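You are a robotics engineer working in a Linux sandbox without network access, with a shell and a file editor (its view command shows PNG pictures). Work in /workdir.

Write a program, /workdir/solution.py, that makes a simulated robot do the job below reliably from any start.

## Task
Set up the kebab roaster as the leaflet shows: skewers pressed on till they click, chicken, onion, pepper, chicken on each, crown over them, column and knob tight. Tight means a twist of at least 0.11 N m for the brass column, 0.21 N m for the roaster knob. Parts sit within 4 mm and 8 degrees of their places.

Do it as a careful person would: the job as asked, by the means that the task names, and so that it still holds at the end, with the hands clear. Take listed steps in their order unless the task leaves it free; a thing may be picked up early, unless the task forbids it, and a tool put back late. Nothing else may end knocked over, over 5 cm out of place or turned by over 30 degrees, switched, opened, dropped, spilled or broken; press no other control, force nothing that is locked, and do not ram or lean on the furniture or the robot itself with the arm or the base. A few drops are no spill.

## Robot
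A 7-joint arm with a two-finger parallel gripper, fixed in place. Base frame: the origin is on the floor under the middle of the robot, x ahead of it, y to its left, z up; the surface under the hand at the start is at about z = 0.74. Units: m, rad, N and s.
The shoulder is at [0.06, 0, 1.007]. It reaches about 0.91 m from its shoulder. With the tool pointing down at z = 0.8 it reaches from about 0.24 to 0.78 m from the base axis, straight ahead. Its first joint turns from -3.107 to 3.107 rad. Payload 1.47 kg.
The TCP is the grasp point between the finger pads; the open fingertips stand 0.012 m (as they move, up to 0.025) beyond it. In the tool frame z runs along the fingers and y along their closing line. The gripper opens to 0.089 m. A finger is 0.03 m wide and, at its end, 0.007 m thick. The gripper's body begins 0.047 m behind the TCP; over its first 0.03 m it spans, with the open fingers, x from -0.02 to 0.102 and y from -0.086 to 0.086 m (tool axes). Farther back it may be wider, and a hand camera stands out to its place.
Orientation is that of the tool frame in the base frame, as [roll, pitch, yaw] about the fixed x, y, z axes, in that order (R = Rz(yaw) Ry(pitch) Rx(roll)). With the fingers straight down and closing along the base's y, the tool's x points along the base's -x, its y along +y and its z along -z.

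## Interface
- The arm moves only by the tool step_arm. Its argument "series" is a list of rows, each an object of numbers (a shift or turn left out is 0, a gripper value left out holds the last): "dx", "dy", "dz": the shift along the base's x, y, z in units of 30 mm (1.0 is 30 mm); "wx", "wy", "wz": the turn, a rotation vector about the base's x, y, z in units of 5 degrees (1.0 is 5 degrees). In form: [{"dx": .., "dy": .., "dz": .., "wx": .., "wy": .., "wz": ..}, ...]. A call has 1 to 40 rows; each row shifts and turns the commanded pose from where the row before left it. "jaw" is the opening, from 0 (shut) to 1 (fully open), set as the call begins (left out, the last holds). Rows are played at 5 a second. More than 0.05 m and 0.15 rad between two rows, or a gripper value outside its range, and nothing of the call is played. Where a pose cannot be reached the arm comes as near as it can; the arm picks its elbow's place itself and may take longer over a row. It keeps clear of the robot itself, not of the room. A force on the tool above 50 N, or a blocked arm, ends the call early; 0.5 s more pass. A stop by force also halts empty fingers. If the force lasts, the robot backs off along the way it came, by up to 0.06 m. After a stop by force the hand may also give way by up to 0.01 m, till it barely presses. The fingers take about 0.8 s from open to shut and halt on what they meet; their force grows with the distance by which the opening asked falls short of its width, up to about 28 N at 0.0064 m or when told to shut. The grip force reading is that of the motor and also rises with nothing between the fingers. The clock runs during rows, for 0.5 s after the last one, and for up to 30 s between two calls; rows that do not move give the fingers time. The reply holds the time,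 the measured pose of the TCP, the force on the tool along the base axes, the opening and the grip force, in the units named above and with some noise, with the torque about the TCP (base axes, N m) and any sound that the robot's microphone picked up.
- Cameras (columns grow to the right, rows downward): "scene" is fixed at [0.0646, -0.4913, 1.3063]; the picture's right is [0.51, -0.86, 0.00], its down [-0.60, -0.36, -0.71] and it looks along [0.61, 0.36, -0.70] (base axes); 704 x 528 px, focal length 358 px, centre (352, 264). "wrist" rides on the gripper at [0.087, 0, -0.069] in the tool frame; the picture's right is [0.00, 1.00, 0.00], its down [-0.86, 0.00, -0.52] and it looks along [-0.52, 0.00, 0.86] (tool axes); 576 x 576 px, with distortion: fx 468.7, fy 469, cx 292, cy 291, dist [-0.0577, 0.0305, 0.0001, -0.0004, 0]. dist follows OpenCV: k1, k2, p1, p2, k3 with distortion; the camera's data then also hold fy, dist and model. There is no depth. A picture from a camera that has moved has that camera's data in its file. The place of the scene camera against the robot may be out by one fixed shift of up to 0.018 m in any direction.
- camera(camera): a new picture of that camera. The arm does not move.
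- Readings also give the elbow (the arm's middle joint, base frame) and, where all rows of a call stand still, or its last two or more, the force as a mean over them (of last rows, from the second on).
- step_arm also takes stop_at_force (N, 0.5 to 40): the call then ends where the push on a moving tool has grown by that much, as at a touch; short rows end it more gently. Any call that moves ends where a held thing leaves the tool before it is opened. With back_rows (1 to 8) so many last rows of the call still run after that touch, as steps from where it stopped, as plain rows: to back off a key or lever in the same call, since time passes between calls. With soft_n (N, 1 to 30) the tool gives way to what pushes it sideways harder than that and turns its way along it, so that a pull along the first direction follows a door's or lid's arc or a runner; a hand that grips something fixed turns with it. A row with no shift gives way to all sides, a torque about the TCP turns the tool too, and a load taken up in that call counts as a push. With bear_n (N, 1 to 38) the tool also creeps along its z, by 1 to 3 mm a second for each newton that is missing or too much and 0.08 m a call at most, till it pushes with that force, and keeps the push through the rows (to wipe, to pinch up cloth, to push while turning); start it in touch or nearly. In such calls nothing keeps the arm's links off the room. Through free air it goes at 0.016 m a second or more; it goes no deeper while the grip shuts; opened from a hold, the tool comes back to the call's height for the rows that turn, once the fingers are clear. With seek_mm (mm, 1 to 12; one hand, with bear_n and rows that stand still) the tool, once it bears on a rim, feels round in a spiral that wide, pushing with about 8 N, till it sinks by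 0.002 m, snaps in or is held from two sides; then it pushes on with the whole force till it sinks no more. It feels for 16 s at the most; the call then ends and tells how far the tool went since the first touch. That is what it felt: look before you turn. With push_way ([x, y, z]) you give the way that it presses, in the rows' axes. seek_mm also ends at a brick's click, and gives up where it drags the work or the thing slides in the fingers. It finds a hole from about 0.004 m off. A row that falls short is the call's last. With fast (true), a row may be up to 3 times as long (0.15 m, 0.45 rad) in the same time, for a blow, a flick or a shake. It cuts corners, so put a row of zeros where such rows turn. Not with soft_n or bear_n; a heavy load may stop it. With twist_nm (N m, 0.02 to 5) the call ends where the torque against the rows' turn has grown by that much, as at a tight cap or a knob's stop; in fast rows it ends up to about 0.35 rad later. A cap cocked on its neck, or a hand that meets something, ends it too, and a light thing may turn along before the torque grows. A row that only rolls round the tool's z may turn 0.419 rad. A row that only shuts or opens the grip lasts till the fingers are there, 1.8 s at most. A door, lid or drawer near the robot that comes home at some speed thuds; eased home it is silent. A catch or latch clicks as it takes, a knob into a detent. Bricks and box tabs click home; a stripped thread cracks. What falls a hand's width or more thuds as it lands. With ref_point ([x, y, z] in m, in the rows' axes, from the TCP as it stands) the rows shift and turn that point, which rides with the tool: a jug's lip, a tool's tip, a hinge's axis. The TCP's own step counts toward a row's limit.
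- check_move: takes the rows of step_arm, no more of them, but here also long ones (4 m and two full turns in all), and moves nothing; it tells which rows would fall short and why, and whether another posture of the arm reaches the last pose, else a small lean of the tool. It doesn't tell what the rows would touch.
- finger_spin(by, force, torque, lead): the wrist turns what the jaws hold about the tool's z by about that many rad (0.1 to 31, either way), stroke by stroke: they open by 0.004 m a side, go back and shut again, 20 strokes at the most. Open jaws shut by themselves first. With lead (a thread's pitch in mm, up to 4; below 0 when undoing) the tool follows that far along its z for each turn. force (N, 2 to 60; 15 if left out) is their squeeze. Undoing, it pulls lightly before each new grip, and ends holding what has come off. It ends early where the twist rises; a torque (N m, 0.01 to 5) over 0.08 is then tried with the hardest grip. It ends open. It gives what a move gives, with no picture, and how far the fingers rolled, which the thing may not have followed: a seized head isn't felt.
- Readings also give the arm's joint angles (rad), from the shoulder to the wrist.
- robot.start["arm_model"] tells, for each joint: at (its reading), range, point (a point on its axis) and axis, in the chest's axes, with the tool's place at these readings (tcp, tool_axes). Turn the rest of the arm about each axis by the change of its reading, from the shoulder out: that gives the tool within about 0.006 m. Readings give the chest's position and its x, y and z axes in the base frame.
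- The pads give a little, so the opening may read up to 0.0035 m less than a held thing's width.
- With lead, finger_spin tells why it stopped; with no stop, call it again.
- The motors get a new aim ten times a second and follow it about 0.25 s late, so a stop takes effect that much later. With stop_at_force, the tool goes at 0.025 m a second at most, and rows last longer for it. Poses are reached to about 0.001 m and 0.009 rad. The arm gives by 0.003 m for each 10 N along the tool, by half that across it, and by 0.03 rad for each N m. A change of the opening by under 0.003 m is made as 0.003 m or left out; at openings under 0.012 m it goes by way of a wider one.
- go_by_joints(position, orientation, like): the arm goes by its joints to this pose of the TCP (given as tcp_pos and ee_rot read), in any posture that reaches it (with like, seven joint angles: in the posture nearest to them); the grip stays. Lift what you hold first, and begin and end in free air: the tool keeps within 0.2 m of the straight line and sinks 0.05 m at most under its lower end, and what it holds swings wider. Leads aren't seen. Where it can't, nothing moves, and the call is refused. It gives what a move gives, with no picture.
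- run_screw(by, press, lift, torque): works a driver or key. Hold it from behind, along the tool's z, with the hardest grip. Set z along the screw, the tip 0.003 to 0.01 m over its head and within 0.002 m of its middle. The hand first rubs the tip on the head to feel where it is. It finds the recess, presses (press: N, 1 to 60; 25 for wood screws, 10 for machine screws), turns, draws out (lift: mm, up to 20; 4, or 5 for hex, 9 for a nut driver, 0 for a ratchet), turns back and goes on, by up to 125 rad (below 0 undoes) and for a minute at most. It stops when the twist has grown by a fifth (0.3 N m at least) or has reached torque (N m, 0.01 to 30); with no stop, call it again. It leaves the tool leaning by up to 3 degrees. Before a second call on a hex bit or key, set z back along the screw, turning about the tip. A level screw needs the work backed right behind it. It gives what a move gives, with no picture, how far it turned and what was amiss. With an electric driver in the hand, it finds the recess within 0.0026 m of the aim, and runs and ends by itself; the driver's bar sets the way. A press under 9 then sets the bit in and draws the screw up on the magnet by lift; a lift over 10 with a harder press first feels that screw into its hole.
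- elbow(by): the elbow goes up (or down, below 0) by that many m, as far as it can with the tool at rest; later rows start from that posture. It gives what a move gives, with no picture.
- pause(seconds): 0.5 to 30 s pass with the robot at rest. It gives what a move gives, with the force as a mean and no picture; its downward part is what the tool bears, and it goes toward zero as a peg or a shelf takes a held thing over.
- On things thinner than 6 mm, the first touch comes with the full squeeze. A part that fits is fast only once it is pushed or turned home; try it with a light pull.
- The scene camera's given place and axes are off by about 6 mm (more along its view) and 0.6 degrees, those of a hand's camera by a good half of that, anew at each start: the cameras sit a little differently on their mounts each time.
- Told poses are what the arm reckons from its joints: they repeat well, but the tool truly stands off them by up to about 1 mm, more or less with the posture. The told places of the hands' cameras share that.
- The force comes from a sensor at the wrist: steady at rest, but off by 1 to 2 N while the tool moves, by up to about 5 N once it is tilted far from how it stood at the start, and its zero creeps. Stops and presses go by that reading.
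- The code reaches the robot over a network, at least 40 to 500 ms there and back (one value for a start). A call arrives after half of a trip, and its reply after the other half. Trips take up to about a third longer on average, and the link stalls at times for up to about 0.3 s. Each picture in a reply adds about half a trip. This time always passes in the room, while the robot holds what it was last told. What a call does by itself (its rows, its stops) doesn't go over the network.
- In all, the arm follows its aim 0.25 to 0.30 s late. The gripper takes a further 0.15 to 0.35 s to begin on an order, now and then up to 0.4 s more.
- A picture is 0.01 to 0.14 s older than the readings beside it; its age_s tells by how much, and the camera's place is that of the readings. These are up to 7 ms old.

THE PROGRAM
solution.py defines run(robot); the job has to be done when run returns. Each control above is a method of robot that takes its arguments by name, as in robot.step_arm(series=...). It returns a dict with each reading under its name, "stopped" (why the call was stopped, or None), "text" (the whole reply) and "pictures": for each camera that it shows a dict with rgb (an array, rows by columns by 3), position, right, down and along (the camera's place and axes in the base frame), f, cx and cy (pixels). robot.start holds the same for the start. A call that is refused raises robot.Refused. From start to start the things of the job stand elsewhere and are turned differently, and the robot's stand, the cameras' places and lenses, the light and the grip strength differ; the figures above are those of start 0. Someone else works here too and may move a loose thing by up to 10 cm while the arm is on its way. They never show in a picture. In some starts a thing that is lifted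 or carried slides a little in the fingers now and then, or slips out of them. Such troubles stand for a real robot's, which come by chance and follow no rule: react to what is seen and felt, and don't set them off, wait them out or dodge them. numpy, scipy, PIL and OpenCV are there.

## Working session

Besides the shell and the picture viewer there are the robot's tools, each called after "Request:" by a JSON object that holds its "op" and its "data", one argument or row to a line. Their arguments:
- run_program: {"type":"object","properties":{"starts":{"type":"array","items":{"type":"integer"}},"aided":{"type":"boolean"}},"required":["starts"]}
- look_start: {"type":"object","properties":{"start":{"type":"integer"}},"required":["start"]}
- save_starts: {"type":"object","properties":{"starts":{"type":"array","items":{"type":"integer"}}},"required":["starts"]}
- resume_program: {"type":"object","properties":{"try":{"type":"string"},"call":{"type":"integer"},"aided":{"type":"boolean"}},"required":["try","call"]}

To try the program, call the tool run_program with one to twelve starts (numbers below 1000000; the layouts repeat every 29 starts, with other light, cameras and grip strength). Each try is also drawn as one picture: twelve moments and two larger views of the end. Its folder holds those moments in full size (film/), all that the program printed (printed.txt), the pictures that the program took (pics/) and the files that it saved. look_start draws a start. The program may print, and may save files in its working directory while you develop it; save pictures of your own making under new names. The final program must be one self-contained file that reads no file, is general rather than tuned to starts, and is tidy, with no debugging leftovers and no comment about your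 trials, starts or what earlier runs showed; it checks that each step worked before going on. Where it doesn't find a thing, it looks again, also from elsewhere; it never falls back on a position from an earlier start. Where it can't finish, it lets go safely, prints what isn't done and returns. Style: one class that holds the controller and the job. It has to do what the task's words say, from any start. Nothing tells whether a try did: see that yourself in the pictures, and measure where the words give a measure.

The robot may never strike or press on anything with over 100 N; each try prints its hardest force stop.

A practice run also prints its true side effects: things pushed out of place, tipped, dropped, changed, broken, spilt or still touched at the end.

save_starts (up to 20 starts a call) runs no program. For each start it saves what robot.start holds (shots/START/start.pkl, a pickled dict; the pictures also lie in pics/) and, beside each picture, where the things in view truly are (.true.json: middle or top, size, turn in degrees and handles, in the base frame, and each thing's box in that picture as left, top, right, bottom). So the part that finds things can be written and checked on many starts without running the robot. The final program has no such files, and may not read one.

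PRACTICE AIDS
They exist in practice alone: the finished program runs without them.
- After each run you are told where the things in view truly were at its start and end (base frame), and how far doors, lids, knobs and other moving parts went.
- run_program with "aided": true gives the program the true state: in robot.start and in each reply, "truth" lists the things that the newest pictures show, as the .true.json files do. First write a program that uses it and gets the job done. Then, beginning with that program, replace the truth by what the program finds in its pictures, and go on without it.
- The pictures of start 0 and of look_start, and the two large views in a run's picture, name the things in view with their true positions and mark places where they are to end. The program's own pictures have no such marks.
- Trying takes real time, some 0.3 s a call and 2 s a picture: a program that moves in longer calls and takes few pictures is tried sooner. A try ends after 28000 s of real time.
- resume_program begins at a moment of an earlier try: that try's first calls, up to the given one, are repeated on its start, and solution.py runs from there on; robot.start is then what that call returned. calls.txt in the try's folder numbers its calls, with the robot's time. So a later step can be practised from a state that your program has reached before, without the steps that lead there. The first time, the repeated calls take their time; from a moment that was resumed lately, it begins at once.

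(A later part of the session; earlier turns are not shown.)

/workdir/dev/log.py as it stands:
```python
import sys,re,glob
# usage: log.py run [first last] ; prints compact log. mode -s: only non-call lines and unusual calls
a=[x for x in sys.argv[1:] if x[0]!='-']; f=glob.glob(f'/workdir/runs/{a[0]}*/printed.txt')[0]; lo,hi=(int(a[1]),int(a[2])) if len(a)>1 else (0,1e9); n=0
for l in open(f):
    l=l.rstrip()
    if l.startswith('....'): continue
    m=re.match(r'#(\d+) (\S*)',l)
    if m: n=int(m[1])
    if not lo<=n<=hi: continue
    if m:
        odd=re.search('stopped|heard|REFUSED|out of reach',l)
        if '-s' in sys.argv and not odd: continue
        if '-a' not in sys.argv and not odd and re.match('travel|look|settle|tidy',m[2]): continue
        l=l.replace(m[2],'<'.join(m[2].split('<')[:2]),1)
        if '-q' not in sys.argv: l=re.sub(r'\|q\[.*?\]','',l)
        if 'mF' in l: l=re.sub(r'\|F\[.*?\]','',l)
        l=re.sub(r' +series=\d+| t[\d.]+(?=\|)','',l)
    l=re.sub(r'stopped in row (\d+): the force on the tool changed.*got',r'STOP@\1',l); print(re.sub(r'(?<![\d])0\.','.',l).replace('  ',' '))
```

```bash
cd /workdir && sed -n 165,275p src/c_job.py
```

```text
        places = target - sight * distances[:, None] - axes @ CAMERA_PLACE
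        cost = (strain(places, axes) + np.abs(headings - heading) + 2 * np.abs(pitches - pitch)
                + 3 * np.abs(distances / distance - 1))
        cost[(places[:, 2] < self.clear_height()) | (pitches < -0.8)] = np.inf
        i = cost.argmin()
        if not np.isfinite(cost[i]):
            raise RuntimeError('there is no place to look from')
        self.travel(places[i], headings[i], pitches[i], None if self.held else FULL_GAP)
        return without(self.look(), [self.load()] if self.held else [])

    def overview(self, attempt=0):
        """Pictures of the whole board; each attempt takes them from other sides."""
        away, left = compass(self.board.axes[:, 0]), self.board.axes[:, 1]
        sides = (-0.31, 0.0, 0.31)[::1 if (self.place - self.board.place) @ left < 0 else -1]
        heading = away + np.pi + (0, 0.7, -0.7)[attempt % 3]
        return [self.look_from(self.board.place + side * left, 0.47 + 0.04 * min(attempt, 2), heading, -0.45) for side in sides]

    def survey(self, attempt):
        """Finds the board and the pan, and gauges the hand camera on the pan."""
        self.board = find_board([make_view(self.robot.camera(camera='scene')['pictures']['scene'])])
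        self.tidy_posture()
        views = self.overview(attempt)
        place = find_disc(views, find_board(views))
        close = [self.look_from(place, 0.28, bearing(place) + side, pitch)
                 for side, pitch in ((0.8, 0.0), (1.9, 0.3), (np.pi, 0.0), (4.4, 0.3), (5.5, -0.2))]
        mount, pan = fit_mount(views, close, place)
        print('   mount', mount, _d(pan))  #DBG
        if pan.score < SEEN:
            raise RuntimeError('the pan was not found')
        self.mount, self.pan = mount, pan
        self.board = refine(find_board(views), views, [0.02, 0.02, 0], [0, 0, 0.05], (14, 8, 4, 2))
        self.board_tint[:] = np.median(np.concatenate([tint(v.rgb[blueness(v.rgb) > 0.08]) for v in views]), 0)
        return views

    def track_pan(self, views):
        """Follows the pan's small shifts in some pictures; False if it had to be looked for anew."""
        pan = refine(self.pan, views, [0.002, 0.002, 0], [0, 0, 0.02], (3, 2, 2))
        if pan.score < 0.85 * self.pan.score:
            pan = best([pan, fit_pan(pan.shape, views, pan.place, 0.025)])
        print('   pan', 1000 * (pan.place - self.pan.place)[:2], turn_between(self.pan.axes, pan.axes)[2:], round(pan.score, 2))  #DBG
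        if pan.score > SEEN:
            self.pan = pan
            return True
        views = [self.look_from(self.pan.place, 0.45, bearing(self.pan.place) + side, -0.3) for side in (2.2, 4.1)]
        pan = fit_pan(pan.shape, views, self.pan.place, 0.17)
        print('   PAN ANEW', _d(pan))  #DBG
        if pan.score < SEEN:
            raise RuntimeError('the pan was not found')
        self.pan = pan
        return False

    def take_stock(self, attempt):
        """Finds the pan and all the parts that are still loose."""
        views = self.overview(attempt) if self.pan else self.survey(attempt)
        self.track_pan(views)
        self.loose = []
        for kind, count in ((PEPPER, 3), (CHICKEN, 6), (ONION, 3), (COLUMN, 1), (CROWN, 1), (KNOB, 1), (SKEWER, 3)):
            count -= sum(item.shape is kind for item in self.mounted)
            if not count:
                continue
            known = [item for item in self.loose if item.score > SEEN] + [self.pan]
            rest = [without(view, known) for view in views]
            found = search(kind, rest, self.board, self.board.place, 0.6)
            if kind in POSTS and found[count - 1].score < CLEARLY_SEEN:
                found = search(kind, rest, self.board, self.board.place, 0.6, toppled=True)
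            for item in found:
                item.score -= 0.1 * sum(other.shape is kind and length(middle(other) - middle(item)) < 0.02
                                        for other in self.doubted)
            print('   stock', kind.name, count, np.round([item.score for item in found[:count + 2]], 2))  #DBG
            self.loose += best(found, count)

    def examine(self, item, attempt):
        """A close look at a loose thing from two sides; gives its pose."""
        kind, centre = item.shape, middle(item)
        sides = (1.9, -1.9)[::1 if self.reading['joint angles'][6] > 0 else -1]
        views = [without(self.look_from(centre, 0.29, bearing(centre) + side + (0, 0.6, -0.6)[attempt % 3], 0.1), [self.pan])
                 for side in sides]
        near = search(kind, views, self.board, item.place, 0.08, toppled=tilt(item.axes) > 0.5)
        nearest = max(near, key=lambda other: other.score - 3 * length(middle(other) - centre), default=item)
        standing, leaning = fit_standing(nearest, views, self.board), fit_leaning(nearest, views)
        print('   examine moved', round(1000 * length(middle(nearest) - centre)), _d(standing), '|', _d(leaning))  #DBG
        found = standing if standing.score > leaning.score - 0.05 else leaning
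        if found.score < CLEARLY_SEEN:
            self.doubted.append(item)
            raise RuntimeError('it is not where it was seen')
        outward = unit(found.place - self.board.place) * [1, 1, 0]
        if kind in FOOD and found.axes[:, 2] @ (UP + 0.3 * outward) < 0:
            found = moved(found, spin=found.axes[:, 0] * np.pi)
        return found

    # ---- handling

    def load(self):
        """The held thing in the base frame."""
        place, axes = self.measured()
        return thing(self.held.shape, place + axes @ self.held.place, axes @ self.held.axes, self.held.score)

    def watch_load(self, view):
        """Measures how the held thing sits between the fingers."""
        view = remount(Item(**{**vars(view), **self.camera_in_tool, 'valid': np.ones_like(view.valid), 'maps': {}}), self.mount)
        before, self.held = self.held, fit_shifted(self.held, view)
        slid = length(self.held.place - before.place) > (0.0012 if before.score else 0.0025) or self.held.score < 0.25
        print('   held', _h(before), '|', _h(self.held), 'SLID' * bool(slid))  #DBG
        if slid and before.shape not in FOOD:
            self.held = fit_swung(self.held, view)
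            print('   swung', _h(self.held))  #DBG
            if before.shape not in POSTS or self.held.score < SEEN:
                raise RuntimeError('it has slid between the fingers')

    def obstacles(self):
        """Points on the leaflet behind the board, on the wall to its left and on all the things."""
```

```bash
cd /workdir && sed -n 1,330p src/a_head.py
```

```text
"""Sets up the kebab roaster: column, skewers, four layers of food, crown and knob.

Every part has a shape model, whose edges are matched to pictures of the hand camera: where it lies,
while it is held, and once it is in its place.
"""
from types import SimpleNamespace as Item

import cv2
import numpy as np
from scipy.spatial import ConvexHull
from scipy.spatial.transform import Rotation

# ---------------------------------------------------------------- geometry

UP = np.array([0.0, 0.0, 1.0])


def turn(vector):
    return Rotation.from_rotvec(vector).as_matrix()


def turn_between(start, end):
    return Rotation.from_matrix(end @ start.T).as_rotvec()


def length(vector):
    return np.linalg.norm(vector, axis=-1)


def unit(vector):
    return vector / (length(vector)[..., None] + 1e-12)


def dot(a, b):
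    return (a * b).sum(-1)


def level(angle):
    """The level unit vector of each compass angle."""
    angle = np.asarray(angle, float)
    return np.stack([np.cos(angle), np.sin(angle), np.zeros_like(angle)], -1)


def compass(vector):
    return np.arctan2(vector[..., 1], vector[..., 0])


def wrap(angle, period=2 * np.pi):
    return (angle + period / 2) % period - period / 2


def at_height(point, z):
    return np.array([point[0], point[1], z])


def tilt(axes):
    return np.arccos(np.clip(axes[..., 2, 2], -1, 1))


def upright(axes):
    """The axes after the shortest turn that makes their z point up."""
    return turn(unit(np.cross(axes[:, 2] + 1e-9, UP)) * tilt(axes)) @ axes


def grid(centre, half, step, yaw=0.0):
    """A level grid of points round a centre; its first index runs along the yaw."""
    a, b = (np.arange(-round(h / step), round(h / step) + 1) * step for h in np.broadcast_to(half, 2))
    return centre + a[:, None, None] * level(yaw) + b[None, :, None] * level(yaw + np.pi / 2)


# ---------------------------------------------------------------- shapes
# A shape's origin is the middle of its underside. It is made of convex parts, whose outlines show in
# a picture, and of lines, which are sharp edges on it.

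BOARD_Z = 0.754
TABLE_Z = 0.739
BOARD_HALF = np.array([0.180, 0.415])
PAN_FLOOR, SEAT, PEG_TOP = 0.0045, 0.0056, 0.020
COLLAR, SHOULDER_OF_COLUMN = 0.0168, 0.116
PEGS = 0.065 * level(np.radians([90, 210, 330]))


def ring(radius, z, at=0.0, count=32):
    return at + UP * z + radius * level(np.linspace(0, 2 * np.pi, count + 1))


def solid(*points):
    hull = ConvexHull(np.concatenate(points))
    return Item(points=hull.points[hull.vertices], planes=np.unique(hull.equations.round(6), axis=0))


def lathe(*profile, at=0.0, count=20):
    return solid(*(ring(radius, z, at, count) for radius, z in profile))


def bar(start, end, half_width, half_height, count=8):
    side = unit(np.cross(UP, end - start))
    section = level((np.arange(count) + 0.5) * 2 * np.pi / count) / np.cos(np.pi / count)
    section = section[:, :1] * side * half_width + section[:, 1:2] * UP * half_height
    return solid(start + section, end + section)


def shape(name, parts, lines, width, sides, colour=None, slack=0.0, screens=()):
    """width is what the jaws close on, sides the order of the symmetry (0 when round), slack how far
    the true outline strays from the model's; screens are further parts whose outlines are not used."""
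    bodies = parts + list(screens)
    points = np.concatenate([body.points for body in bodies] + lines)
    return Item(name=name, parts=parts, bodies=bodies, lines=lines, width=width, sides=sides, colour=colour,
                slack=slack, points=points, height=points[:, 2].max(), radius=length(points[:, :2]).max(), cloud=None)


def food_shape(name, size, squareness, rounding, sides):
    outline, half = ring(1.0, 0.0, count=24), np.array(size) / 2
    outline /= (np.abs(outline) ** squareness).sum(1, keepdims=True) ** (1 / squareness)
    layers = [outline * (half - rounding * (1 - np.cos(angle))) + UP * (half + side * (half - rounding * (1 - np.sin(angle))))
              for side in (-1, 1) for angle in np.radians([0, 45, 90])]
    holes = [ring(0.004, 0.0), ring(0.004, size[2])]
    return shape(name, [solid(*layers)], holes * 3, size[1], sides, name, 0.001)


def pan_shape():
    wire = np.array([[0.113, 0.030, 0.0195], [0.137, 0.030, 0.0195], [0.144, 0.023, 0.0195]])
    wire = np.concatenate([wire, wire[::-1] * [1, -1, 1]])
    handles = [bar(a * [side, 1, 1], b * [side, 1, 1], 0.0023, 0.0023)
               for side in (-1, 1) for a, b in zip(wire, wire[1:])]
    pegs = [lathe((0.003, PAN_FLOOR), (0.003, 0.016), (0.0015, 0.019), at=at, count=12) for at in PEGS]
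    stud = lathe((0.003, PAN_FLOOR), (0.003, 0.019), count=12)
    lines = [ring(0.1155, 0.022, count=120), ring(0.1042, PAN_FLOOR, count=120)]
    return shape('pan', handles + 3 * pegs + [stud], lines, 0.0, 1)


def crown_shape():
    parts = [lathe((0.013, 0), (0.013, 0.010))]
    lines = 3 * [ring(0.0034, 0.010)]
    for end in PEGS:
        way = compass(end)
        parts += [lathe((0.0105, 0), (0.0105, 0.010), at=end), bar(UP * 0.005, end + UP * 0.005, 0.006, 0.005, 4)]
        lines += [ring(0.0047, 0.010, end), UP * 0.010 + np.concatenate([
            0.013 * level(way + np.linspace(-np.pi / 3, -0.48, 4)), end + 0.0105 * level(way + np.linspace(-2.53, 2.53, 24)),
            0.013 * level(way + np.linspace(0.48, np.pi / 3, 4))])]
    return shape('crown', [], lines, 0.012, 3, screens=parts)


PAN = pan_shape()
BOWL = shape('bowl', [], PAN.lines, 0.0, 0)
CROWN = crown_shape()
BOARD = shape('board', [], [np.array([[1, 1, 0], [-1, 1, 0], [-1, -1, 0], [1, -1, 0], [1, 1, 0]]) * [*BOARD_HALF, 0]], 0.0, 2)
COLUMN = shape('column', [lathe((0.010, 0), (0.010, 0.116), count=6), lathe((0.003, 0.116), (0.003, 0.139))],
               [ring(0.010, 0.116, count=6)], 0.018, 6, 'brass')
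SKEWER = shape('skewer', [lathe((0.012, 0), (0.012, 0.016)), lathe((0.0035, 0.016), (0.0035, 0.128), (0.0015, 0.135))],
               [ring(0.012, 0.016)], 0.007, 0)
KNOB = shape('knob', [lathe((0.0134, 0.005), (0.0155, 0.009), (0.0155, 0.025), (0.008, 0.0275)), lathe((0.011, 0), (0.011, 0.005))],
             [ring(0.0155, 0.025), ring(0.011, 0)] + 3 * [ring(0.0026, 0)], 0.031, 0, 'black')
CHICKEN = food_shape('chicken', (0.041, 0.0385, 0.022), 3.5, 0.0045, 2)
ONION = food_shape('onion', (0.0435, 0.0435, 0.013), 2, 0.001, 0)
PEPPER = food_shape('pepper', (0.0373, 0.0373, 0.011), 6, 0.004, 4)
HOLE = shape('hole', [], [ring(0.004, 0.0)], 0.0, 0)
FOOD = (CHICKEN, ONION, PEPPER)
POSTS = (COLUMN, SKEWER)


def thing(kind, place, axes=np.eye(3), score=0.0):
    return Item(shape=kind, place=np.array(place, float), axes=axes, score=score)


def placed(item, points):
    return item.place + points @ item.axes.T


def middle(item):
    return placed(item, UP * item.shape.height / 2)


def moved(item, shift=0.0, spin=(0, 0, 0)):
    """A copy that is shifted, and turned about its middle."""
    axes = turn(spin) @ item.axes
    return thing(item.shape, middle(item) + shift - axes[:, 2] * item.shape.height / 2, axes, item.score)


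def cloud(item):
    """Points a few millimetres apart that fill a thing."""
    kind = item.shape
    if kind.cloud is None:
        points = [np.linspace(a, b, 2 + int(length(b - a) / 0.005)) for line in kind.lines for a, b in zip(line, line[1:])]
        for body in kind.bodies:
            for z in np.arange(body.points[:, 2].max(), body.points[:, 2].min(), -0.006):
                cut = np.minimum(body.points, [1, 1, z])
                points += [cut, (cut + at_height(cut.mean(0), z)) / 2]
        points = np.concatenate(points)
        kind.cloud = points[np.unique(np.round(points / 0.004), axis=0, return_index=True)[1]]
    return placed(item, kind.cloud)


def roaster_shape(mounted):
    """The pan with things on it. Those that may be turned any way only serve as screens."""
    parts, lines, screens = list(PAN.parts), list(PAN.lines), []
    for item in mounted:
        kind = item.shape
        if kind in FOOD:
            screens.append(lathe((kind.radius + 0.002, 0), (kind.radius + 0.002, kind.height + 0.002), at=item.place))
            continue
        bodies = [solid(placed(item, body.points)) for body in kind.bodies]
        if kind is COLUMN:
            screens.append(lathe((0.011, 0), (0.011, SHOULDER_OF_COLUMN), at=item.place))
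            parts += 3 * bodies[1:]
        else:
            (parts if kind.parts else screens).extend(bodies)
            lines += [placed(item, line) for line in kind.lines]
    return shape('pan', parts, lines, 0.0, 1, screens=screens)


def hidden(points, eye, part):
    """Which points a convex part hides from an eye."""
    normals, offsets = part.planes[:, :3], part.planes[:, 3] + 0.0002
    outside, rate = points @ normals.T + offsets, (eye - points) @ normals.T + 1e-12
    crossing = -outside / rate
    return np.where(rate < 0, crossing, 0).max(1, initial=0) < np.where(rate > 0, crossing, 1).min(1, initial=1)


# ---------------------------------------------------------------- pictures

# Logs of red and of blue over green, less those of the board.
COLOURS = {'board': [(0.0, 0.0), (0.1, -0.08)], 'grey': [(0.21, -0.12)], 'onion': [(0.25, -0.28)],
           'wood': [(0.40, -0.43), (0.48, -0.52), (0.60, -0.68)], 'chicken': [(0.47, -0.34), (0.60, -0.46), (0.75, -0.62)],
           'pepper': [(-0.30, -1.0), (-0.12, -0.55)], 'brass': [(0.33, -1.1), (0.28, -0.75)]}


BALANCE = 0.9


def make_view(picture):
    left, _, right = np.linalg.svd(np.array([picture['right'], picture['down'], picture['along']]).T)
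    view = Item(rgb=np.asarray(picture['rgb'], np.float32), told_axes=left @ right,
                told_place=np.array(picture['position'], float),
                focal=np.array([picture['f'], picture.get('fy', picture['f'])], float),
                centre=np.array([picture['cx'], picture['cy']], float),
                dist=np.array(picture.get('dist', np.zeros(5)), float), maps={})
    view.valid = np.ones(view.rgb.shape[:2], np.float32)
    soft = cv2.GaussianBlur(np.sqrt(view.rgb + 10), (0, 0), 0.8)
    view.slope = np.concatenate([cv2.Sobel(soft, -1, 1, 0), cv2.Sobel(soft, -1, 0, 1)], -1) / 8
    view.grain = 2 * np.median(length(view.slope)) + 0.05
    return remount(view, np.zeros(6))


def remount(view, mount):
    """Corrects the camera's pose by a shift and a turn in its own axes."""
    view.place = view.told_place + view.told_axes @ mount[:3]
    view.axes = view.told_axes @ turn(mount[3:])
    return view


def project(view, points):
    local = (points - view.place) @ view.axes
    depth = np.maximum(local[..., 2], 1e-3)
    x, y = np.clip(local[..., 0] / depth, -3, 3), np.clip(local[..., 1] / depth, -3, 3)
    k1, k2, p1, p2, k3 = view.dist
    r2 = np.minimum(x * x + y * y, 1.5)
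    gain = 1 + r2 * (k1 + r2 * (k2 + r2 * k3))
    return np.stack([x * gain + 2 * p1 * x * y + p2 * (r2 + 2 * x * x),
                     y * gain + 2 * p2 * x * y + p1 * (r2 + 2 * y * y)], -1) * view.focal + view.centre


def sample(image, pixels):
    """The image's values at any array of pixel places; zero outside."""
    flat = pixels.reshape(-1, 2).astype(np.float32)
    count, width = len(flat), 256
    flat = np.concatenate([flat, np.zeros((width - count % width, 2), np.float32)]).reshape(-1, width, 2)
    values = cv2.remap(image, flat, None, cv2.INTER_LINEAR)
    return values.reshape((-1,) + image.shape[2:])[:count].reshape(pixels.shape[:-1] + image.shape[2:])


def masked(view, point_sets):
    """A copy of a view in which what lies behind some convex bodies does not count."""
    cover = np.zeros(view.valid.shape, np.uint8)
    for points in point_sets:
        cv2.fillConvexPoly(cover, cv2.convexHull(project(view, points).astype(np.int32)), 1)
    return Item(**{**vars(view), 'maps': {}, 'valid': view.valid * (1 - cv2.dilate(cover, np.ones((11, 11))))})


def without(view, items):
    return masked(view, [placed(item, body.points) for item in items for body in item.shape.bodies])


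def pixel_size(view, point):
    return length(point - view.place) / view.focal[0]


def tint(rgb):
    logs = np.log(rgb + 8)
    return logs[..., ::2] - logs[..., 1:2]


def colour_map(view, name):
    """How far each pixel has the named colour, from 0 to 1."""
    if name not in view.maps:
        rgb = cv2.GaussianBlur(view.rgb, (0, 0), 1.2)
        red, blue = np.moveaxis(tint(rgb) - view.board_tint, -1, 0)
        apart = {key: np.min([np.hypot(red - r - blue + b, 2.5 * (red - r + blue - b)) for r, b in tints], 0)
                 for key, tints in COLOURS.items()}
        nearest = np.min(list(apart.values()), 0)
        for key in COLOURS:
            view.maps[key] = np.clip(1 - (apart[key] - nearest) / 0.05, 0, 1).astype(np.float32) * view.valid
        light = rgb.max(-1)
        dark = np.clip((0.7 - light / np.percentile(light, 70)) / 0.2, 0, 1)
        view.maps['black'] = dark * view.maps['grey']
    return view.maps[name]


def edge_map(view, blur):
    """The way that edges run at each pixel, as the cosine and sine of twice their angle, and its validity."""
    if blur not in view.maps:
        across, down = view.slope[..., :3], view.slope[..., 3:]
        a, b, c = dot(across, across), dot(down, down), dot(across, down)
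        energy = np.maximum(a + b, 1.3 * cv2.GaussianBlur(a + b, (0, 0), 2.5)) + (1.5 * view.grain) ** 2
        field = np.stack([a - b, 2 * c], -1) * (view.valid / energy)[..., None]
        if blur:
            field = cv2.GaussianBlur(field, (0, 0), blur) * np.hypot(1, blur / 1.8)
        view.maps[blur] = np.dstack([field, view.valid]).astype(np.float32)
    return view.maps[blur]


def edges_of(item, view, spacing):
    """Points on the edges that a view shows of a thing, in its own axes, about so many pixels apart."""
    kind = item.shape
    paths = list(kind.lines)
    for part in kind.parts:
        pixels = project(view, placed(item, part.points)).astype(np.float32)
        order = cv2.convexHull(pixels, returnPoints=False).ravel()
        paths.append(part.points[np.append(order, order[0])])
    starts = np.concatenate([path[:-1] for path in paths])
```

```bash
cd /workdir && sed -n 330,600p src/a_head.py; cat dev/hook.py dev/sc_knob.py dev/nospin.py dev/build.sh
```

```text
    starts = np.concatenate([path[:-1] for path in paths])
    steps = np.concatenate([np.diff(path, axis=0) for path in paths])
    eye = (view.place - item.place) @ item.axes
    spans = length(np.cross(steps, unit(eye - starts))) / length(eye - starts) * view.focal[0] + 1e-9
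    ends = np.cumsum(spans)
    marks = np.arange(0, ends[-1], spacing)
    index = np.searchsorted(ends, marks)
    points = starts[index] + steps[index] * (1 - (ends[index] - marks) / spans[index])[:, None]
    for body in kind.bodies:
        shown = ~hidden(points, eye, body)
        points, index = points[shown], index[shown]
    pixels = project(view, placed(item, points))
    along = unit(project(view, placed(item, points + 1e-4 * unit(steps[index]))) - pixels)
    return Item(points=points, pixels=pixels, normals=along[:, ::-1] * [1, -1],
                outline=index >= sum(len(line) - 1 for line in kind.lines))


def match(item, views, shifts=np.zeros((1, 3)), blur=0.0):
    """How well the views show a thing at each of some shifts, from about 0 to 1."""
    total, shares = np.zeros(len(shifts)), [np.zeros(len(shifts))]
    centre = middle(item)
    for view in views:
        reach = (length(shifts).max() + max(item.shape.radius, item.shape.height)) / pixel_size(view, centre)
        if (np.abs(project(view, centre) - view.centre) > view.centre + 1.5 * reach).any():
            continue
        soft = int(round(blur / pixel_size(view, centre)))
        edges = edges_of(item, view, 3 + soft)
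        if not len(edges.points):
            continue
        points = placed(item, edges.points)
        rates = np.stack([project(view, points + 1e-3 * axis) - edges.pixels for axis in np.eye(3)]) / 1e-3
        offsets = np.tensordot(shifts, rates, 1).astype(np.float32)
        field = sample(edge_map(view, soft), edges.pixels + offsets)
        x, y = edges.normals.T
        ways = np.stack([x * x - y * y, 2 * x * y], 1)
        weight = 1 / (1 + BALANCE * ways @ ways.mean(0))  # so that long straight edges do not outvote the rest
        weight /= weight.sum()
        score = dot(field[..., :2], ways) @ weight
        if item.shape.colour and edges.outline.any():
            rim = edges.points[edges.outline]
            inset = min(item.shape.radius, item.shape.height / 2)
            core = UP * np.clip(rim[:, 2:], inset, item.shape.height - inset)
            inner, outer = (sample(colour_map(view, item.shape.colour), offsets[:, edges.outline]
                                   + project(view, placed(item, core + (rim - core) * k))) for k in (0.7, 1.3))
            score = (score + np.average(inner - outer, 1, weight[edges.outline])) / 2
        total += score
        shares.append(field[..., 2] @ weight)
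    enough = 0.3 if item.shape.radius > 0.1 else 0.9
    return total / (0.2 + np.sum(shares, 0)) * np.minimum(np.max(shares, 0) / enough, 1)


def nearest_edges(item, view, reach):
    """The edges of a thing, each with its distance in pixels to the picture's edge and a weight."""
    edges = edges_of(item, view, 3)
    slack = edges.outline * item.shape.slack / pixel_size(view, middle(item))
    reach = np.hypot(reach, 1.5 * slack)[:, None]
    steps = np.arange(-np.ceil(reach.max(initial=1)) - 1, np.ceil(reach.max(initial=1)) + 2)
    pixels = edges.pixels[:, None] + steps[:, None] * edges.normals[:, None]
    slope = sample(view.slope, pixels)
    x, y = edges.normals.T[:, :, None, None]
    across = length(slope[..., :3] * x + slope[..., 3:] * y)
    along = length(slope[..., :3] * y - slope[..., 3:] * x)
    before, here, after = across[:, :-2], across[:, 1:-1], across[:, 2:]
    clear = np.maximum(here - 1.5 * along[:, 1:-1], 0) * (here >= before) * (here > after)
    peak = (np.sqrt(clear) * np.exp(-(steps[1:-1] / reach) ** 2)).argmax(1)
    before, here, after, clear = (a[np.arange(len(peak)), peak] for a in (before, here, after, clear))
    edges.distance = steps[peak + 1] + (after - before) / (2 * (2 * here - before - after) + 1e-9) * (clear > 0)
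    edges.valid = sample(view.valid, pixels).min(1, initial=1) > 0.99
    edges.weight = edges.valid * clear ** 2 / (clear ** 2 + (2 * view.grain) ** 2)
    edges.scatter = np.hypot(0.5, slack)
    return edges


def refine(item, views, shift, spin, reaches=(5, 3, 2, 2), mount=None):
    """Fits a thing's pose to the pictures' edges.

    shift and spin say how far it may be out along and about each base axis. A mount that is given is
    fitted too, and the views are corrected by it.
    """
    freedom = np.concatenate([np.broadcast_to(shift, 3), np.broadcast_to(spin, 3), np.zeros(6)])
    change = np.zeros(12)
    if mount is not None:
        freedom[6:], change[6:] = [0.004] * 3 + [0.007] * 3, mount
    free = np.flatnonzero(freedom)

    def pixels_at(values, view, points):
        if mount is not None:
            remount(view, values[6:])
        return project(view, placed(moved(item, values[:3], values[3:6]), points))

    for reach in reaches:
        rates, found = [], []
        for view in views:
            edges = nearest_edges(moved(item, change[:3], change[3:6]), view, reach)
            rates.append(np.stack([dot(pixels_at(change + 1e-5 * np.eye(12)[i], view, edges.points) - edges.pixels,
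                                       edges.normals) / 1e-5 for i in free], 1))
            found.append([edges.distance, edges.weight, np.hypot(edges.scatter, (reach - 2) / 3)])
        rates, (distance, weight, scatter) = np.concatenate(rates), np.concatenate(found, 1)
        step, stiffness = np.zeros(len(free)), 4 / freedom[free] ** 2
        for widening in (4, 2, 1, 1, 1):
            trust = weight / (scatter ** 2 + ((distance - rates @ step) / widening) ** 2)
            step = np.linalg.solve((rates.T * trust) @ rates + np.diag(stiffness),
                                   (rates.T * trust) @ distance - stiffness * change[free])
        change[free] += step
        if mount is not None:
            mount[:] = change[6:]
            for view in views:
                remount(view, mount)
    result = moved(item, change[:3], change[3:6])
    result.score = match(result, views, blur=0.6 * item.shape.slack)[0]
    return result


def best_shift(item, views, half, step):
    """The thing at the shift that matches best, up to so far along each axis."""
    shifts = step * np.stack(np.meshgrid(*(np.arange(-round(h / step), round(h / step) + 1) for h in half)), -1).reshape(-1, 3)
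    scores = match(item, views, shifts, 0.6 * step)
    return thing(item.shape, item.place + shifts[scores.argmax()], item.axes, scores.max())


def best(items, count=None):
    ranked = sorted(items, key=lambda item: -item.score)
    return ranked[:count] if count else ranked[0]


def yaws(kind, step):
    """Turns about the upright that move the shape's outermost point by about a step each."""
    if not kind.sides:
        return [np.eye(3)]
    period = 2 * np.pi / kind.sides
    return [turn(UP * yaw) for yaw in np.linspace(0, period, int(np.ceil(period * kind.radius / step)), endpoint=False)]


def support(board, place):
    """The point of the board or of the table under a place."""
    on_board = (np.abs((place - board.place) @ board.axes)[:2] < BOARD_HALF).all()
    return at_height(place, BOARD_Z if on_board else TABLE_Z)


def search(kind, views, board, near, reach, toppled=False):
    """The likeliest things of a kind on and round the board, within reach of a place; the best first."""
    poses = [(0.0, axes) for axes in yaws(kind, 0.02 if kind.colour else 0.008)]
    if toppled and kind in POSTS:
        poses += [(0.9 * kind.radius, turn(level(way) * (np.pi / 2 + (kind.radius - kind.width / 2) / kind.height)))
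                  for way in np.radians(np.arange(0, 360, 6))]
        outline = placed(board, BOARD.lines[0])
        views = [masked(view, [outline[i:i + 2] for i in range(4)]) for view in views]
    cells = grid(near, reach, 0.08).reshape(-1, 3)
    cells = cells[(np.abs((cells - board.place) @ board.axes)[:, :2] < BOARD_HALF + 0.13).all(1)]
    guesses = [thing(kind, support(board, cell) + UP * z, axes) for cell in [near, *cells] for z, axes in poses]
    shifts = grid(np.zeros(3), 0.04, 0.004).reshape(-1, 3)
    scores = np.array([match(guess, views, shifts, 0.0024) for guess in guesses])
    middles = np.array([middle(guess) + shifts for guess in guesses])
    found = []
    for _ in range(12):
        i, j = np.unravel_index(scores.argmax(), scores.shape)
        found.append(refine(moved(guesses[i], shifts[j]), views, 0.005, 0.1, (4, 2)))
        scores[length((middles - middles[i, j])[..., :2]) < 0.03] = -1
    return best(found, 12)


def fit_standing(item, views, board):
    """The thing as it would stand upright near where it was seen."""
    place = support(board, middle(item))
    guesses = [best_shift(thing(item.shape, place, axes), views, (0.012, 0.012, 0), 0.002) for axes in yaws(item.shape, 0.004)]
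    return best(refine(guess, views, [0.004, 0.004, 0], [0, 0, 0.3]) for guess in best(guesses, 2))


def fit_leaning(item, views):
    """The thing in whatever way it leans or lies near where it was seen."""
    kind = item.shape
    if kind in POSTS:
        turns = [item.axes @ axes for axes in yaws(kind, 0.003)]
    elif kind is CROWN:
        turns = [item.axes] + [turn(level(way) * 0.19) @ upright(item.axes) for way in np.arange(8) * np.pi / 4]
    else:
        turns = [turn(level(way) * lean) @ axes for lean in np.radians(np.arange(0, 181 if kind is KNOB else 91, 18))
                 for way in np.linspace(0, 2 * np.pi, int(18 * np.sin(lean)) + 1, endpoint=False) for axes in yaws(kind, 0.012)]
    guesses = [best_shift(moved(item, spin=turn_between(item.axes, axes)), views, (0.009, 0.009, 0.012), 0.003) for axes in turns]
    return best(refine(guess, views, 0.006, 0.5, (7, 5, 3, 2, 2)) for guess in best(guesses, 16))


def fit_shifted(held, view):
    """A held thing, in the tool frame, after the least shift that explains a picture."""
    top = placed(held, UP * held.shape.height)
    sight = unit((held.place if held.shape in POSTS else top) - view.place)
    shifts = grid(np.zeros(3), (0.009, 0.003), 0.0005).reshape(-1, 3) @ [[sight[2], 0, -sight[0]], [0, 1, 0], sight]
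    scores = match(held, [view], shifts, 0.0005) - 8 * length(shifts)
    if held.shape in FOOD:
        scores += match(thing(HOLE, top, held.axes), [view], shifts, 0.0003)
    found = refine(moved(held, shifts[scores.argmax()]), [view], 0.0003, (0.004, 0.001, 0.03), (4, 3, 2))
    return moved(found, -sight * ((found.place - held.place) @ sight))


def fit_swung(held, view):
    """A held thing, in the tool frame, wherever it has slid or swung to between the pads."""
    pads, guesses = UP * 0.012, []
    for swing in np.arange(-8, 9) * 0.04:
        axes = turn([0, swing, 0])
        guesses.append(best_shift(thing(held.shape, pads + axes @ (held.place - pads), axes @ held.axes),
                                  [view], (0.006, 0.002, 0.006), 0.002))
    return best(refine(guess, [view], 0.001, 0.02, (9, 6, 3, 2)) for guess in best(guesses, 6))


def fit_pan(kind, views, place, half):
    """The pan with whatever is on it, turned any way, within so far of a place."""
    cells = grid(place, half - 0.021, 0.05).reshape(-1, 3)
    bowl = best(best_shift(thing(BOWL, cell), views, (0.026, 0.026, 0), 0.004) for cell in cells)
    bowl = refine(bowl, views, [0.01, 0.01, 0], 0, (7, 4, 2))
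    guesses = [best_shift(thing(kind, bowl.place, axes), views[-3:], (0, 0, 0), 0.003) for axes in yaws(kind, 0.006)]
    return best(refine(guess, views, [0.002, 0.002, 0], [0, 0, 0.05]) for guess in best(guesses, 8))


def fit_mount(far, close, place):
    """How the camera sits off its told pose, from far and close pictures of the empty pan; and the pan.

    The pan's score is that of the close picture that fits worst.
    """
    seen = [refine(best_shift(thing(BOWL, place), [view], (0.04, 0.04, 0), 0.003), [view], 0.01, 0, (9, 6, 4, 2)).place
            for view in close]
    rates = np.concatenate([np.hstack([np.eye(3)[:, :2], -view.axes]) for view in close])
    solved = np.linalg.lstsq(rates, np.ravel(seen - UP * BOARD_Z), rcond=None)[0]
    mount = np.append(solved[2:], np.zeros(3))
    views = [remount(view, mount) for view in far + close]
    pan = fit_pan(PAN, views, at_height(solved, BOARD_Z), 0.025)
    pan = refine(pan, views, [0.002, 0.002, 0], [0, 0, 0.05], (7, 5, 4, 3, 3, 2, 2, 2, 2), mount)
    pan.score = min(match(pan, [view])[0] for view in close)
    return mount, pan


def blueness(rgb):
    return (rgb[..., 2] - rgb[..., 0]) / (rgb[..., 2] + rgb[..., 0] + 20)


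def blue_votes(views):
    return [np.clip((blueness(cv2.GaussianBlur(v.rgb, (0, 0), 1)) - 0.06) / 0.03, -1, 1) * v.valid for v in views]


def find_board(views):
    """The blue rectangle with a border that is not blue, to about a centimetre."""
    step, found, votes = 0.006, [], blue_votes(views)
    inner = tuple(int(2 * h / step) | 1 for h in BOARD_HALF[::-1])
    outer = tuple(n + 12 for n in inner)
    for yaw in np.radians(np.arange(-90, 90, 1.5)):
        points = grid(UP * BOARD_Z, 1.15, step, yaw)
        plan = np.clip(sum(sample(vote, project(v, points)) for v, vote in zip(views, votes)), -1, 1)
        inside, whole = (cv2.boxFilter(plan, -1, size, normalize=False) for size in (inner, outer))
        score = inside / np.prod(inner) - (whole - inside) / (np.prod(outer) - np.prod(inner))
        score[length(points[..., :2]) > 0.85] = -2
        cell = np.unravel_index(score.argmax(), score.shape)
        away = yaw if points[cell] @ level(yaw) > 0 else yaw + np.pi
        found.append(thing(BOARD, points[cell], turn(UP * away), score[cell]))
    return best(found)


def find_disc(views, board):
    """The middle of the pan, as the disc that is not blue, to about a centimetre."""
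    step, rim = 0.004, 0.1155
    points = grid(board.place + UP * PAN.height, BOARD_HALF + 0.14, step, compass(board.axes[:, 0]))
    plan = np.clip(-sum(sample(vote, project(v, points)) for v, vote in zip(views, blue_votes(views))), -1, 1)
    radius = length(grid(np.zeros(3), rim + 0.025, step))
    disc, border = radius < rim, (radius >= rim) & (radius < rim + 0.025)
    score = cv2.filter2D(plan, -1, disc / disc.sum() - border / border.sum(), borderType=cv2.BORDER_CONSTANT)
    return at_height(points[np.unravel_index(score.argmax(), score.shape)], BOARD_Z)


import pickle as _pk, time as _t, sys as _s, traceback as _tb
np.set_printoptions(precision=4, suppress=True, linewidth=200)
class _R:
    def __init__(s, r): s.r = r; s.start = r.start; s.Refused = r.Refused; s.n = 0
    def __getattr__(s, name):
        def f(**kw):
            s.n += 1
            who = '<'.join(x.name for x in _tb.extract_stack()[-2:-6:-1] if x.name not in ('follow', '_look', '<listcomp>', '<module>', 'w'))
            a = {k: (len(v) if k == 'series' else np.round(v, 3).tolist() if not isinstance(v, str) else v) for k, v in kw.items()}
            try: r = getattr(s.r, name)(**kw)
            except s.Refused as e: print(f'#{s.n}', name, a, 'REFUSED', e); raise
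            t = '|'.join(l for l in r['text'].split('\n') if not l.startswith(('chest', 'elbow', 'joints allow', 'ee_rot')))
            for x, y in (('clock: ', 't'), ('tcp_pos: ', ''), ('ft_force: ', 'F'), ('mean force: ', 'mF'), ('wrist_torque: ', 'T'), ('finger_gap: ', 'gap'), ('gripper_force: ', 'gf'), ('joint angles: ', 'q'), (', ', ',')): t = t.replace(x, y)
            print(f'#{s.n}', who, name if name != 'step_arm' else '', ' '.join(f'{k}={v}' for k, v in a.items()), t)
            return r
        return f
def _fz(x):
    if isinstance(x, list): return [_fz(y) for y in x]
    if isinstance(x, Item): return ('T', x.shape.name, x.place, x.axes, x.score) if hasattr(x, 'shape') else None
    return x
def _d(t): return f'{t.shape.name} {t.place.round(4)} yaw {np.degrees(compass(upright(t.axes)[:,0])):.0f} tilt {np.degrees(tilt(t.axes)):.1f} s {t.score:.2f}'
def _h(t): return f'{(1000*t.place).round(1)} {np.degrees(np.arcsin(t.axes[:2,2])).round(1)} {t.score:.2f}'
_c0 = KebabRoaster.mount_part
def w(self, kind, seat):
    print('STEP', kind.name, seat, 'real', round(_t.time() - _T0)); return _c0(self, kind, seat)
KebabRoaster.mount_part = w; _T0 = _t.time()
_l0 = KebabRoaster.look
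def _look(self, *a, **k):
    v = _l0(self, *a, **k); v.n = self.robot.n
    d = {k: getattr(v, k) for k in ('told_axes', 'told_place', 'focal', 'centre', 'dist', 'n', 'board_tint')}
    d['tcp'], d['tool'] = self.measured(); d['gap'] = self.reading['finger_gap']; d['valid'] = np.packbits(v.valid > 0)
    d['mount'] = self.mount
    d['state'] = {k: _fz(x) for k, x in vars(self).items() if k not in ('robot', 'reading')}
    _pk.dump(d, open(f'v{self.robot.n:03d}.pkl', 'wb'))
    return v
KebabRoaster.look = _look
def run(robot):
    t = _t.time(); c = _t.process_time()
    try: KebabRoaster(_R(robot)).run()
    except Exception: _tb.print_exc(file=_s.stdout)
    print('real', round(_t.time() - t), 'cpu', round(_t.process_time() - c))
    print(('.' * 10 + ' ' * 290) * 10)
def _run(self):
    for attempt in range(5):
        try:
            if attempt: self.free_hand()
            self.take_stock(attempt); self.fetch(KNOB, attempt); print('FETCHED', _h(self.held)); self.examine(self.set_down(), 0); break
        except RuntimeError as e: print('Setback', e)
KebabRoaster.run = _run
_s0 = KebabRoaster.screw_tight
def _sk(self, torque):
    if torque == COLUMN_TORQUE: return _s0(self, torque)
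    self.let_go(); self.seen_at(KNOB, leaflet()[-1][1], 0.02); raise KeyError('knob left unscrewed to save time')
KebabRoaster.screw_tight = _sk
cd /workdir; cat src/a_head.py src/b_arm.py src/c_job.py > tmp/full.py; grep -v '#DBG' tmp/full.py > src/main.py
if [ "$1" = final ]; then cp src/main.py solution.py; else cat tmp/full.py dev/hook.py $1 > solution.py; fi
python3 -c "import ast;ast.parse(open('solution.py').read())"
```

```bash
cd /workdir && ls runs | tail -20; python3 dev/log.py 014_start124 -q | cut -c1-220 | head -150
```

```text
007_start37
008_start48
009_start58
009_start63
009_start66
009_start75
010_start58
011_start104
011_start106
011_start108
011_start87
011_start91
011_start92
011_start93
011_start95
012_start108
013_start108
014_start119
014_start124
014_start131
#1 __init__<run camera camera=wrist taken
#2 survey<take_stock camera camera=scene taken
  mount [ .0028 .0034 .0065 -.0064 -.0011 .0021] pan [.4034 .4606 .754 ] yaw 39 tilt .0 s .49
  pan [.0735 .0836] [.0001] .58
  stock pepper 3 [.8 .73 .69 .28 .27]
  stock chicken 6 [.81 .71 .71 .69 .66 .64 .26 .26]
  stock onion 3 [.83 .78 .73 .14 .13]
  stock column 1 [.6 .18 .17]
  stock crown 1 [.65 .16 .15]
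  stock knob 1 [.63 .35 .34]
  stock skewer 3 [.58 .57 .55 .22 .2 ]
  examine moved 4 knob [.724 .3838 .739 ] yaw -2 tilt .0 s .35 | knob [.7272 .3834 .7672] yaw 3 tilt 179.3 s .55
  choose 8.54 [.727 .376 .77 1.594 .65 .047]
  again [.3107 1.3887] .41
#29 rise<lower stop_at_force=8|[.7275,.3751,.7691]|F[-2.0,-1.1,-.9]|T[.2,-.23,-.19]|gap.0476|gf.0|q[.463,1.271,-.265,.759,1.009,1.086,1.477]
#32 set_gap<close_on jaw=.0|[.7275,.3763,.7698]|mF[-2.13,-1.23,-1.17]|T[.22,-.25,-.2]|gap.032|gf28.0|q[.464,1.272,-.265,.754,1.007,1.086,1.48]
#33 rise<lift stop_at_force=7|[.7276,.3764,.8001]|F[-2.0,-1.5,-1.6]|T[.28,-.23,-.18]|gap.032|gf27.7|q[.468,1.213,-.271,.78,.991,1.114,1.503]
  held [-5.1 -.  7.2] [38.1 .1] .00 | [-5.2 -3.  7.1] [38.2 .6] .24 SLID
  swung [-.9 -1.6 3.6] [40.4 -.8] .33
Setback it has slid between the fingers
#35 rise<lift stop_at_force=7|[.7284,.3762,.8298]|F[-2.3,-1.1,-1.6]|T[.24,-.27,-.21]|gap.032|gf28.0|q[.466,1.168,-.276,.78,.972,1.148,1.534]
  choose .58 [ .608 .26  .782 5.236 -.866 .046]
#38 rise<lower stop_at_force=4|[.6076,.2595,.7817]|F[-2.5,-1.0,-2.6]|T[.3,-.11,-.32]|gap.032|gf28.0|q[.141,.951,.04,1.3,.787,1.358,-2.293]
#39 set_gap<let_go jaw=.519|[.6076,.2594,.7818]|mF[-2.38,-1.25,-2.36]|T[.3,-.09,-.3]|gap.046|gf.0|q[.141,.951,.038,1.3,.787,1.358,-2.292]
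#40 rise<let_go|[.6077,.2597,.8117]|F[-2.3,-1.1,-2.6]|T[.34,-.06,-.31]|gap.046|gf.0|q[.136,.895,.044,1.312,.778,1.388,-2.26]
  pan [-.1108 .1746] [.0012] .6
  stock pepper 3 [.8 .79 .74 .28 .27]
  stock chicken 6 [.83 .81 .75 .72 .66 .64 .25 .24]
  stock onion 3 [.82 .81 .79 .19 .14]
  stock column 1 [.52 .18 .18]
  stock crown 1 [.66 .17 .16]
  stock knob 1 [.57 .37 .31]
  stock skewer 3 [.59 .59 .48 .28 .25]
  examine moved 2 knob [.5919 .2714 .754 ] yaw -4 tilt .0 s .48 | knob [.5999 .2588 .7692] yaw 4 tilt 90.4 s .63
  choose 4.46 [ .592 .273 .784 2.097 -.25  .047]
  again [ .0544 -.2282] .44
#53 rise<lower stop_at_force=8|[.5924,.2736,.7842]|F[1.0,-.3,.7]|T[.09,.16,-.03]|gap.0468|gf.0|q[.661,.665,-.136,1.667,-.225,.834,1.754]
#59 set_gap<close_on jaw=.0|[.5913,.2735,.7834]|mF[1.24,.02,.38]|T[.05,.19,-.05]|gap.0308|gf28.0|q[.663,.665,-.136,1.672,-.227,.829,1.756]
#60 rise<lift stop_at_force=7|[.5912,.2733,.8131]|F[1.0,.0,.0]|T[.02,.15,-.04]|gap.0308|gf28.1|q[.665,.613,-.136,1.663,-.222,.888,1.74]
  held [13.2 -. 18. ] [-76.2  . ] .00 | [13.3 .2 18. ] [-76.2 -.4] .44
  choose .01 [ .512 .106 .784 2.094 -.241 .045]
#63 rise<lower stop_at_force=4|[.5118,.1067,.7834]|F[.2,-.6,3.0]|T[.06,.17,-.04]|gap.0308|gf27.8|q[.522,.284,-.223,2.309,-.354,.529,1.66]
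#64 set_gap<let_go jaw=.505|[.5119,.1065,.7824]|mF[.66,-.01,1.37]|T[.01,.14,-.04]|gap.0448|gf.1|q[.522,.286,-.225,2.309,-.354,.525,1.662]
#65 rise<let_go|[.5114,.1064,.8129]|F[.5,-.2,.2]|T[.04,.08,-.02]|gap.0452|gf.0|q[.522,.209,-.22,2.304,-.344,.606,1.637]
  examine moved 5 knob [.5135 .1053 .754 ] yaw 7 tilt .0 s .49 | knob [.5203 .092 .7692] yaw 7 tilt 90.1 s .66
  choose 4.06 [.511 .109 .785 5.235 .5  .047]
  again [ .5048 -.4196] .48
#72 rise<lower stop_at_force=8|[.5117,.1091,.7849]|F[1.8,.3,.6]|T[.01,.26,-.14]|gap.0472|gf.0|q[.503,.305,-.112,2.281,-.806,.66,-1.014]
#78 set_gap<close_on jaw=.0|[.5107,.1091,.7847]|mF[1.53,.03,.91]|T[.09,.24,-.11]|gap.0308|gf27.8|q[.506,.305,-.112,2.285,-.82,.661,-1.009]
#79 rise<lift stop_at_force=7|[.5107,.1088,.814]|F[1.9,.0,.4]|T[.06,.28,-.13]|gap.0308|gf28.2|q[.499,.23,-.096,2.288,-.771,.719,-1.073]
  held [-10.2 -.  23.4] [61.3 .1] .00 | [-9.9 .9 23.7] [61.1 -2.6] .21 SLID
  swung [-8.5 .4 21. ] [62.8 -.6] .27
Setback it has slid between the fingers
#81 rise<lift stop_at_force=7|[.5103,.1091,.8443]|F[1.7,-.1,.4]|T[.07,.26,-.12]|gap.0308|gf27.4|q[.497,.159,-.082,2.283,-.724,.785,-1.134]
  choose 1.49 [ .629 .277 .781 5.236 -1.   .045]
#83 rise<lower stop_at_force=4|[.6288,.2767,.78]|F[-3.0,-1.9,-1.4]|T[.35,.0,-.38]|gap.0308|gf28.3|q[.094,1.14,.103,1.033,.813,1.487,-2.236]
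#84 set_gap<let_go jaw=.505|[.6283,.2768,.7792]|mF[-2.47,-1.23,-1.28]|T[.37,-.01,-.36]|gap.0452|gf.0|q[.094,1.141,.105,1.031,.813,1.487,-2.236]
#85 rise<let_go|[.6286,.2765,.8091]|F[-2.0,-1.2,-3.3]|T[.43,.06,-.31]|gap.0452|gf.0|q[.087,1.082,.11,1.058,.808,1.508,-2.208]
  pan [ .2732 -.602 ] [-.001] .57
  stock pepper 3 [.83 .8 .77 .31 .3 ]
  stock chicken 6 [.83 .81 .77 .75 .72 .71 .28 .28]
  stock onion 3 [.83 .81 .79 .2 .16]
  stock column 1 [.54 .2 .11]
  stock crown 1 [.71 .18 .17]
  stock knob 1 [.74 .39 .33]
  stock skewer 3 [.56 .55 .49 .22 .22]
  examine moved 1 knob [.6224 .2881 .754 ] yaw 5 tilt .0 s .64 | knob [.623 .2875 .7548] yaw 4 tilt 2.5 s .67
  choose .0 [.622 .288 .785 4.099 .  .047]
  again [-.4385 -.2895] .54
#98 rise<lower stop_at_force=8|[.6218,.2887,.7839]|F[.5,-.6,.1]|T[.1,.06,.0]|gap.0472|gf.0|q[.38,.763,.126,1.484,-.115,.902,-.419]
#104 set_gap<close_on jaw=.0|[.6231,.2883,.7847]|mF[.4,-.22,-.04]|T[.03,.07,-.01]|gap.0312|gf27.7|q[.379,.763,.124,1.482,-.113,.902,-.415]
#105 rise<lift stop_at_force=7|[.6229,.2875,.8148]|F[.4,.0,-.5]|T[.0,.06,-.01]|gap.0312|gf27.9|q[.375,.714,.131,1.473,-.108,.96,-.419]
  held [-1. -. 30.7] [. .2] .00 | [-1.1 .1 30.6] [-.  .1] .45
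FETCHED [-1.1 .1 30.6] [-.  .1] .45
  choose .01 [.517 .099 .785 3.84 .  .045]
#107 travel<set_down|[.5182,.0989,.8523]|F[.4,.0,.6]|T[.01,.03,-.01]|gap.0|gf19.5|q[.162,.157,.052,2.204,-.021,.784,-.473]|heard: thud|stopped in row 14: the held thing left the tool; the commanded pose is now the measur
Setback it is not between the fingers
#108 rise<free_hand|[.5185,.0987,.883]|F[.1,-.5,.1]|T[.08,.01,.0]|gap.0|gf19.5|q[.161,.105,.054,2.173,-.016,.867,-.476]
  pan [-.1355 .3351] [-.0011] .61
  stock pepper 3 [.82 .82 .74 .3 .29]
  stock chicken 6 [.83 .82 .81 .78 .75 .68 .25 .19]
  stock onion 3 [.86 .83 .76 .15 .13]
  stock column 1 [.48 .17 .14]
  stock crown 1 [.64 .16 .15]
  stock knob 1 [.6 .34 .27]
  stock skewer 3 [.56 .51 .5 .24 .19]
  examine moved 4 knob [.5623 .1659 .754 ] yaw -1 tilt .0 s .48 | knob [.5582 .1689 .7546] yaw -1 tilt 29.2 s .58
  choose 3.46 [.568 .158 .785 2.527 .5  .047]
  again [ 1.0917 -1.5979] .32
#121 rise<lower stop_at_force=8|[.5675,.1581,.7842]|F[-.6,-.7,-1.5]|T[.15,.01,-.07]|gap.0476|gf.0|q[-.038,.724,.255,1.58,.194,1.216,.696]
#125 set_gap<close_on jaw=.0|[.5687,.157,.7845]|mF[-.73,-.34,-1.47]|T[.08,.0,-.04]|gap.0316|gf28.2|q[-.04,.726,.255,1.574,.194,1.218,.696]
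#126 rise<lift stop_at_force=7|[.5685,.1569,.8146]|F[-.6,-.7,-1.9]|T[.14,.01,-.06]|gap.0316|gf27.7|q[-.044,.675,.258,1.566,.201,1.276,.709]
  held [ 2.3 -2.4 32.8] [-.8 9.9] .00 | [ 2.8 -1.4 33.4] [-.8 9.9] .24 SLID
  swung [-1.6 -2.2 38.3] [19.1 10. ] .28
Setback it has slid between the fingers
#128 rise<lift stop_at_force=7|[.5688,.1568,.8453]|F[-.7,-.4,-1.7]|T[.11,-.01,-.06]|gap.0316|gf27.6|q[-.047,.632,.26,1.543,.206,1.339,.723]
  choose .06 [ .51  .108 .793 2.094 -.339 .046]
#130 rise<lower stop_at_force=4|[.51,.1075,.7922]|F[1.6,.0,2.7]|T[.04,.26,-.07]|gap.0316|gf28.1|q[.113,.265,.218,2.295,-.693,.634,1.944]
#131 set_gap<let_go jaw=.514|[.5098,.1071,.7913]|mF[1.52,.01,1.54]|T[.08,.25,-.06]|gap.0456|gf.0|q[.115,.269,.218,2.295,-.696,.632,1.946]
#132 rise<let_go|[.5092,.1078,.8215]|F[1.8,.0,.7]|T[.04,.27,-.07]|gap.0456|gf.0|q[.105,.192,.241,2.297,-.618,.689,1.873]
  pan [-.0827 .3107] [.0024] .61
  stock pepper 3 [.81 .81 .73 .31 .3 ]
  stock chicken 6 [.83 .83 .79 .76 .73 .67 .25 .23]
  stock onion 3 [.87 .86 .84 .15 .14]
  stock column 1 [.5 .15 .12]
  stock crown 1 [.68 .17 .15]
  stock knob 1 [.64 .38 .35]
  stock skewer 3 [.58 .55 .46 .21 .2 ]
  examine moved 1 knob [.5259 .0854 .754 ] yaw 7 tilt .0 s .57 | knob [.5234 .0872 .7475] yaw -4 tilt .7 s .71
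  choose .22 [.523 .087 .781 5.334 .  .047]
  again [-.5158 .0345] .41
#147 rise<lower stop_at_force=8|[.5232,.0866,.78]|F[.8,-.1,.2]|T[.02,.12,.0]|gap.0472|gf.1|q[.634,.351,-.443,2.234,.264,.604,-2.194]
#153 set_gap<close_on jaw=.0|[.5234,.0876,.7801]|mF[.47,-.59,.15]|T[.08,.01,.0]|gap.0316|gf28.0|q[.632,.351,-.44,2.232,.26,.604,-2.194]
#154 rise<lift stop_at_force=7|[.5229,.0867,.8112]|F[.7,-.5,-.3]|T[.09,.11,.01]|gap.0316|gf27.9|q[.648,.272,-.466,2.227,.194,.677,-2.15]
  held [ .1 .2 32.6] [-.3 -.6] .00 | [ .1 .3 32.6] [-.3 -.7] .34
FETCHED [ .1 .3 32.6] [-.3 -.7] .34
  choose .01 [.516 .098 .787 5.585 .005 .046]
#157 rise<lower stop_at_force=4|[.516,.0985,.7857]|F[.4,-.6,-.3]|T[.09,.06,.01]|gap.0316|gf27.9|q[.675,.325,-.457,2.253,.241,.607,-2.405]
#158 set_gap<let_go jaw=.514|[.516,.0984,.7857]|mF[.48,-.56,-.08]|T[.07,.06,.01]|gap.0456|gf.1|q[.675,.323,-.457,2.253,.241,.607,-2.405]
#159 rise<let_go|[.5158,.0988,.8155]|F[1.0,-.4,.4]|T[.07,.15,.0]|gap.0456|gf.0|q[.693,.248,-.482,2.244,.175,.679,-2.358]
  examine moved 5 knob [.5162 .1021 .754 ] yaw -7 tilt .0 s .51 | knob [.5126 .1066 .7557] yaw 1 tilt 32.9 s .60
real 456 cpu 119
```

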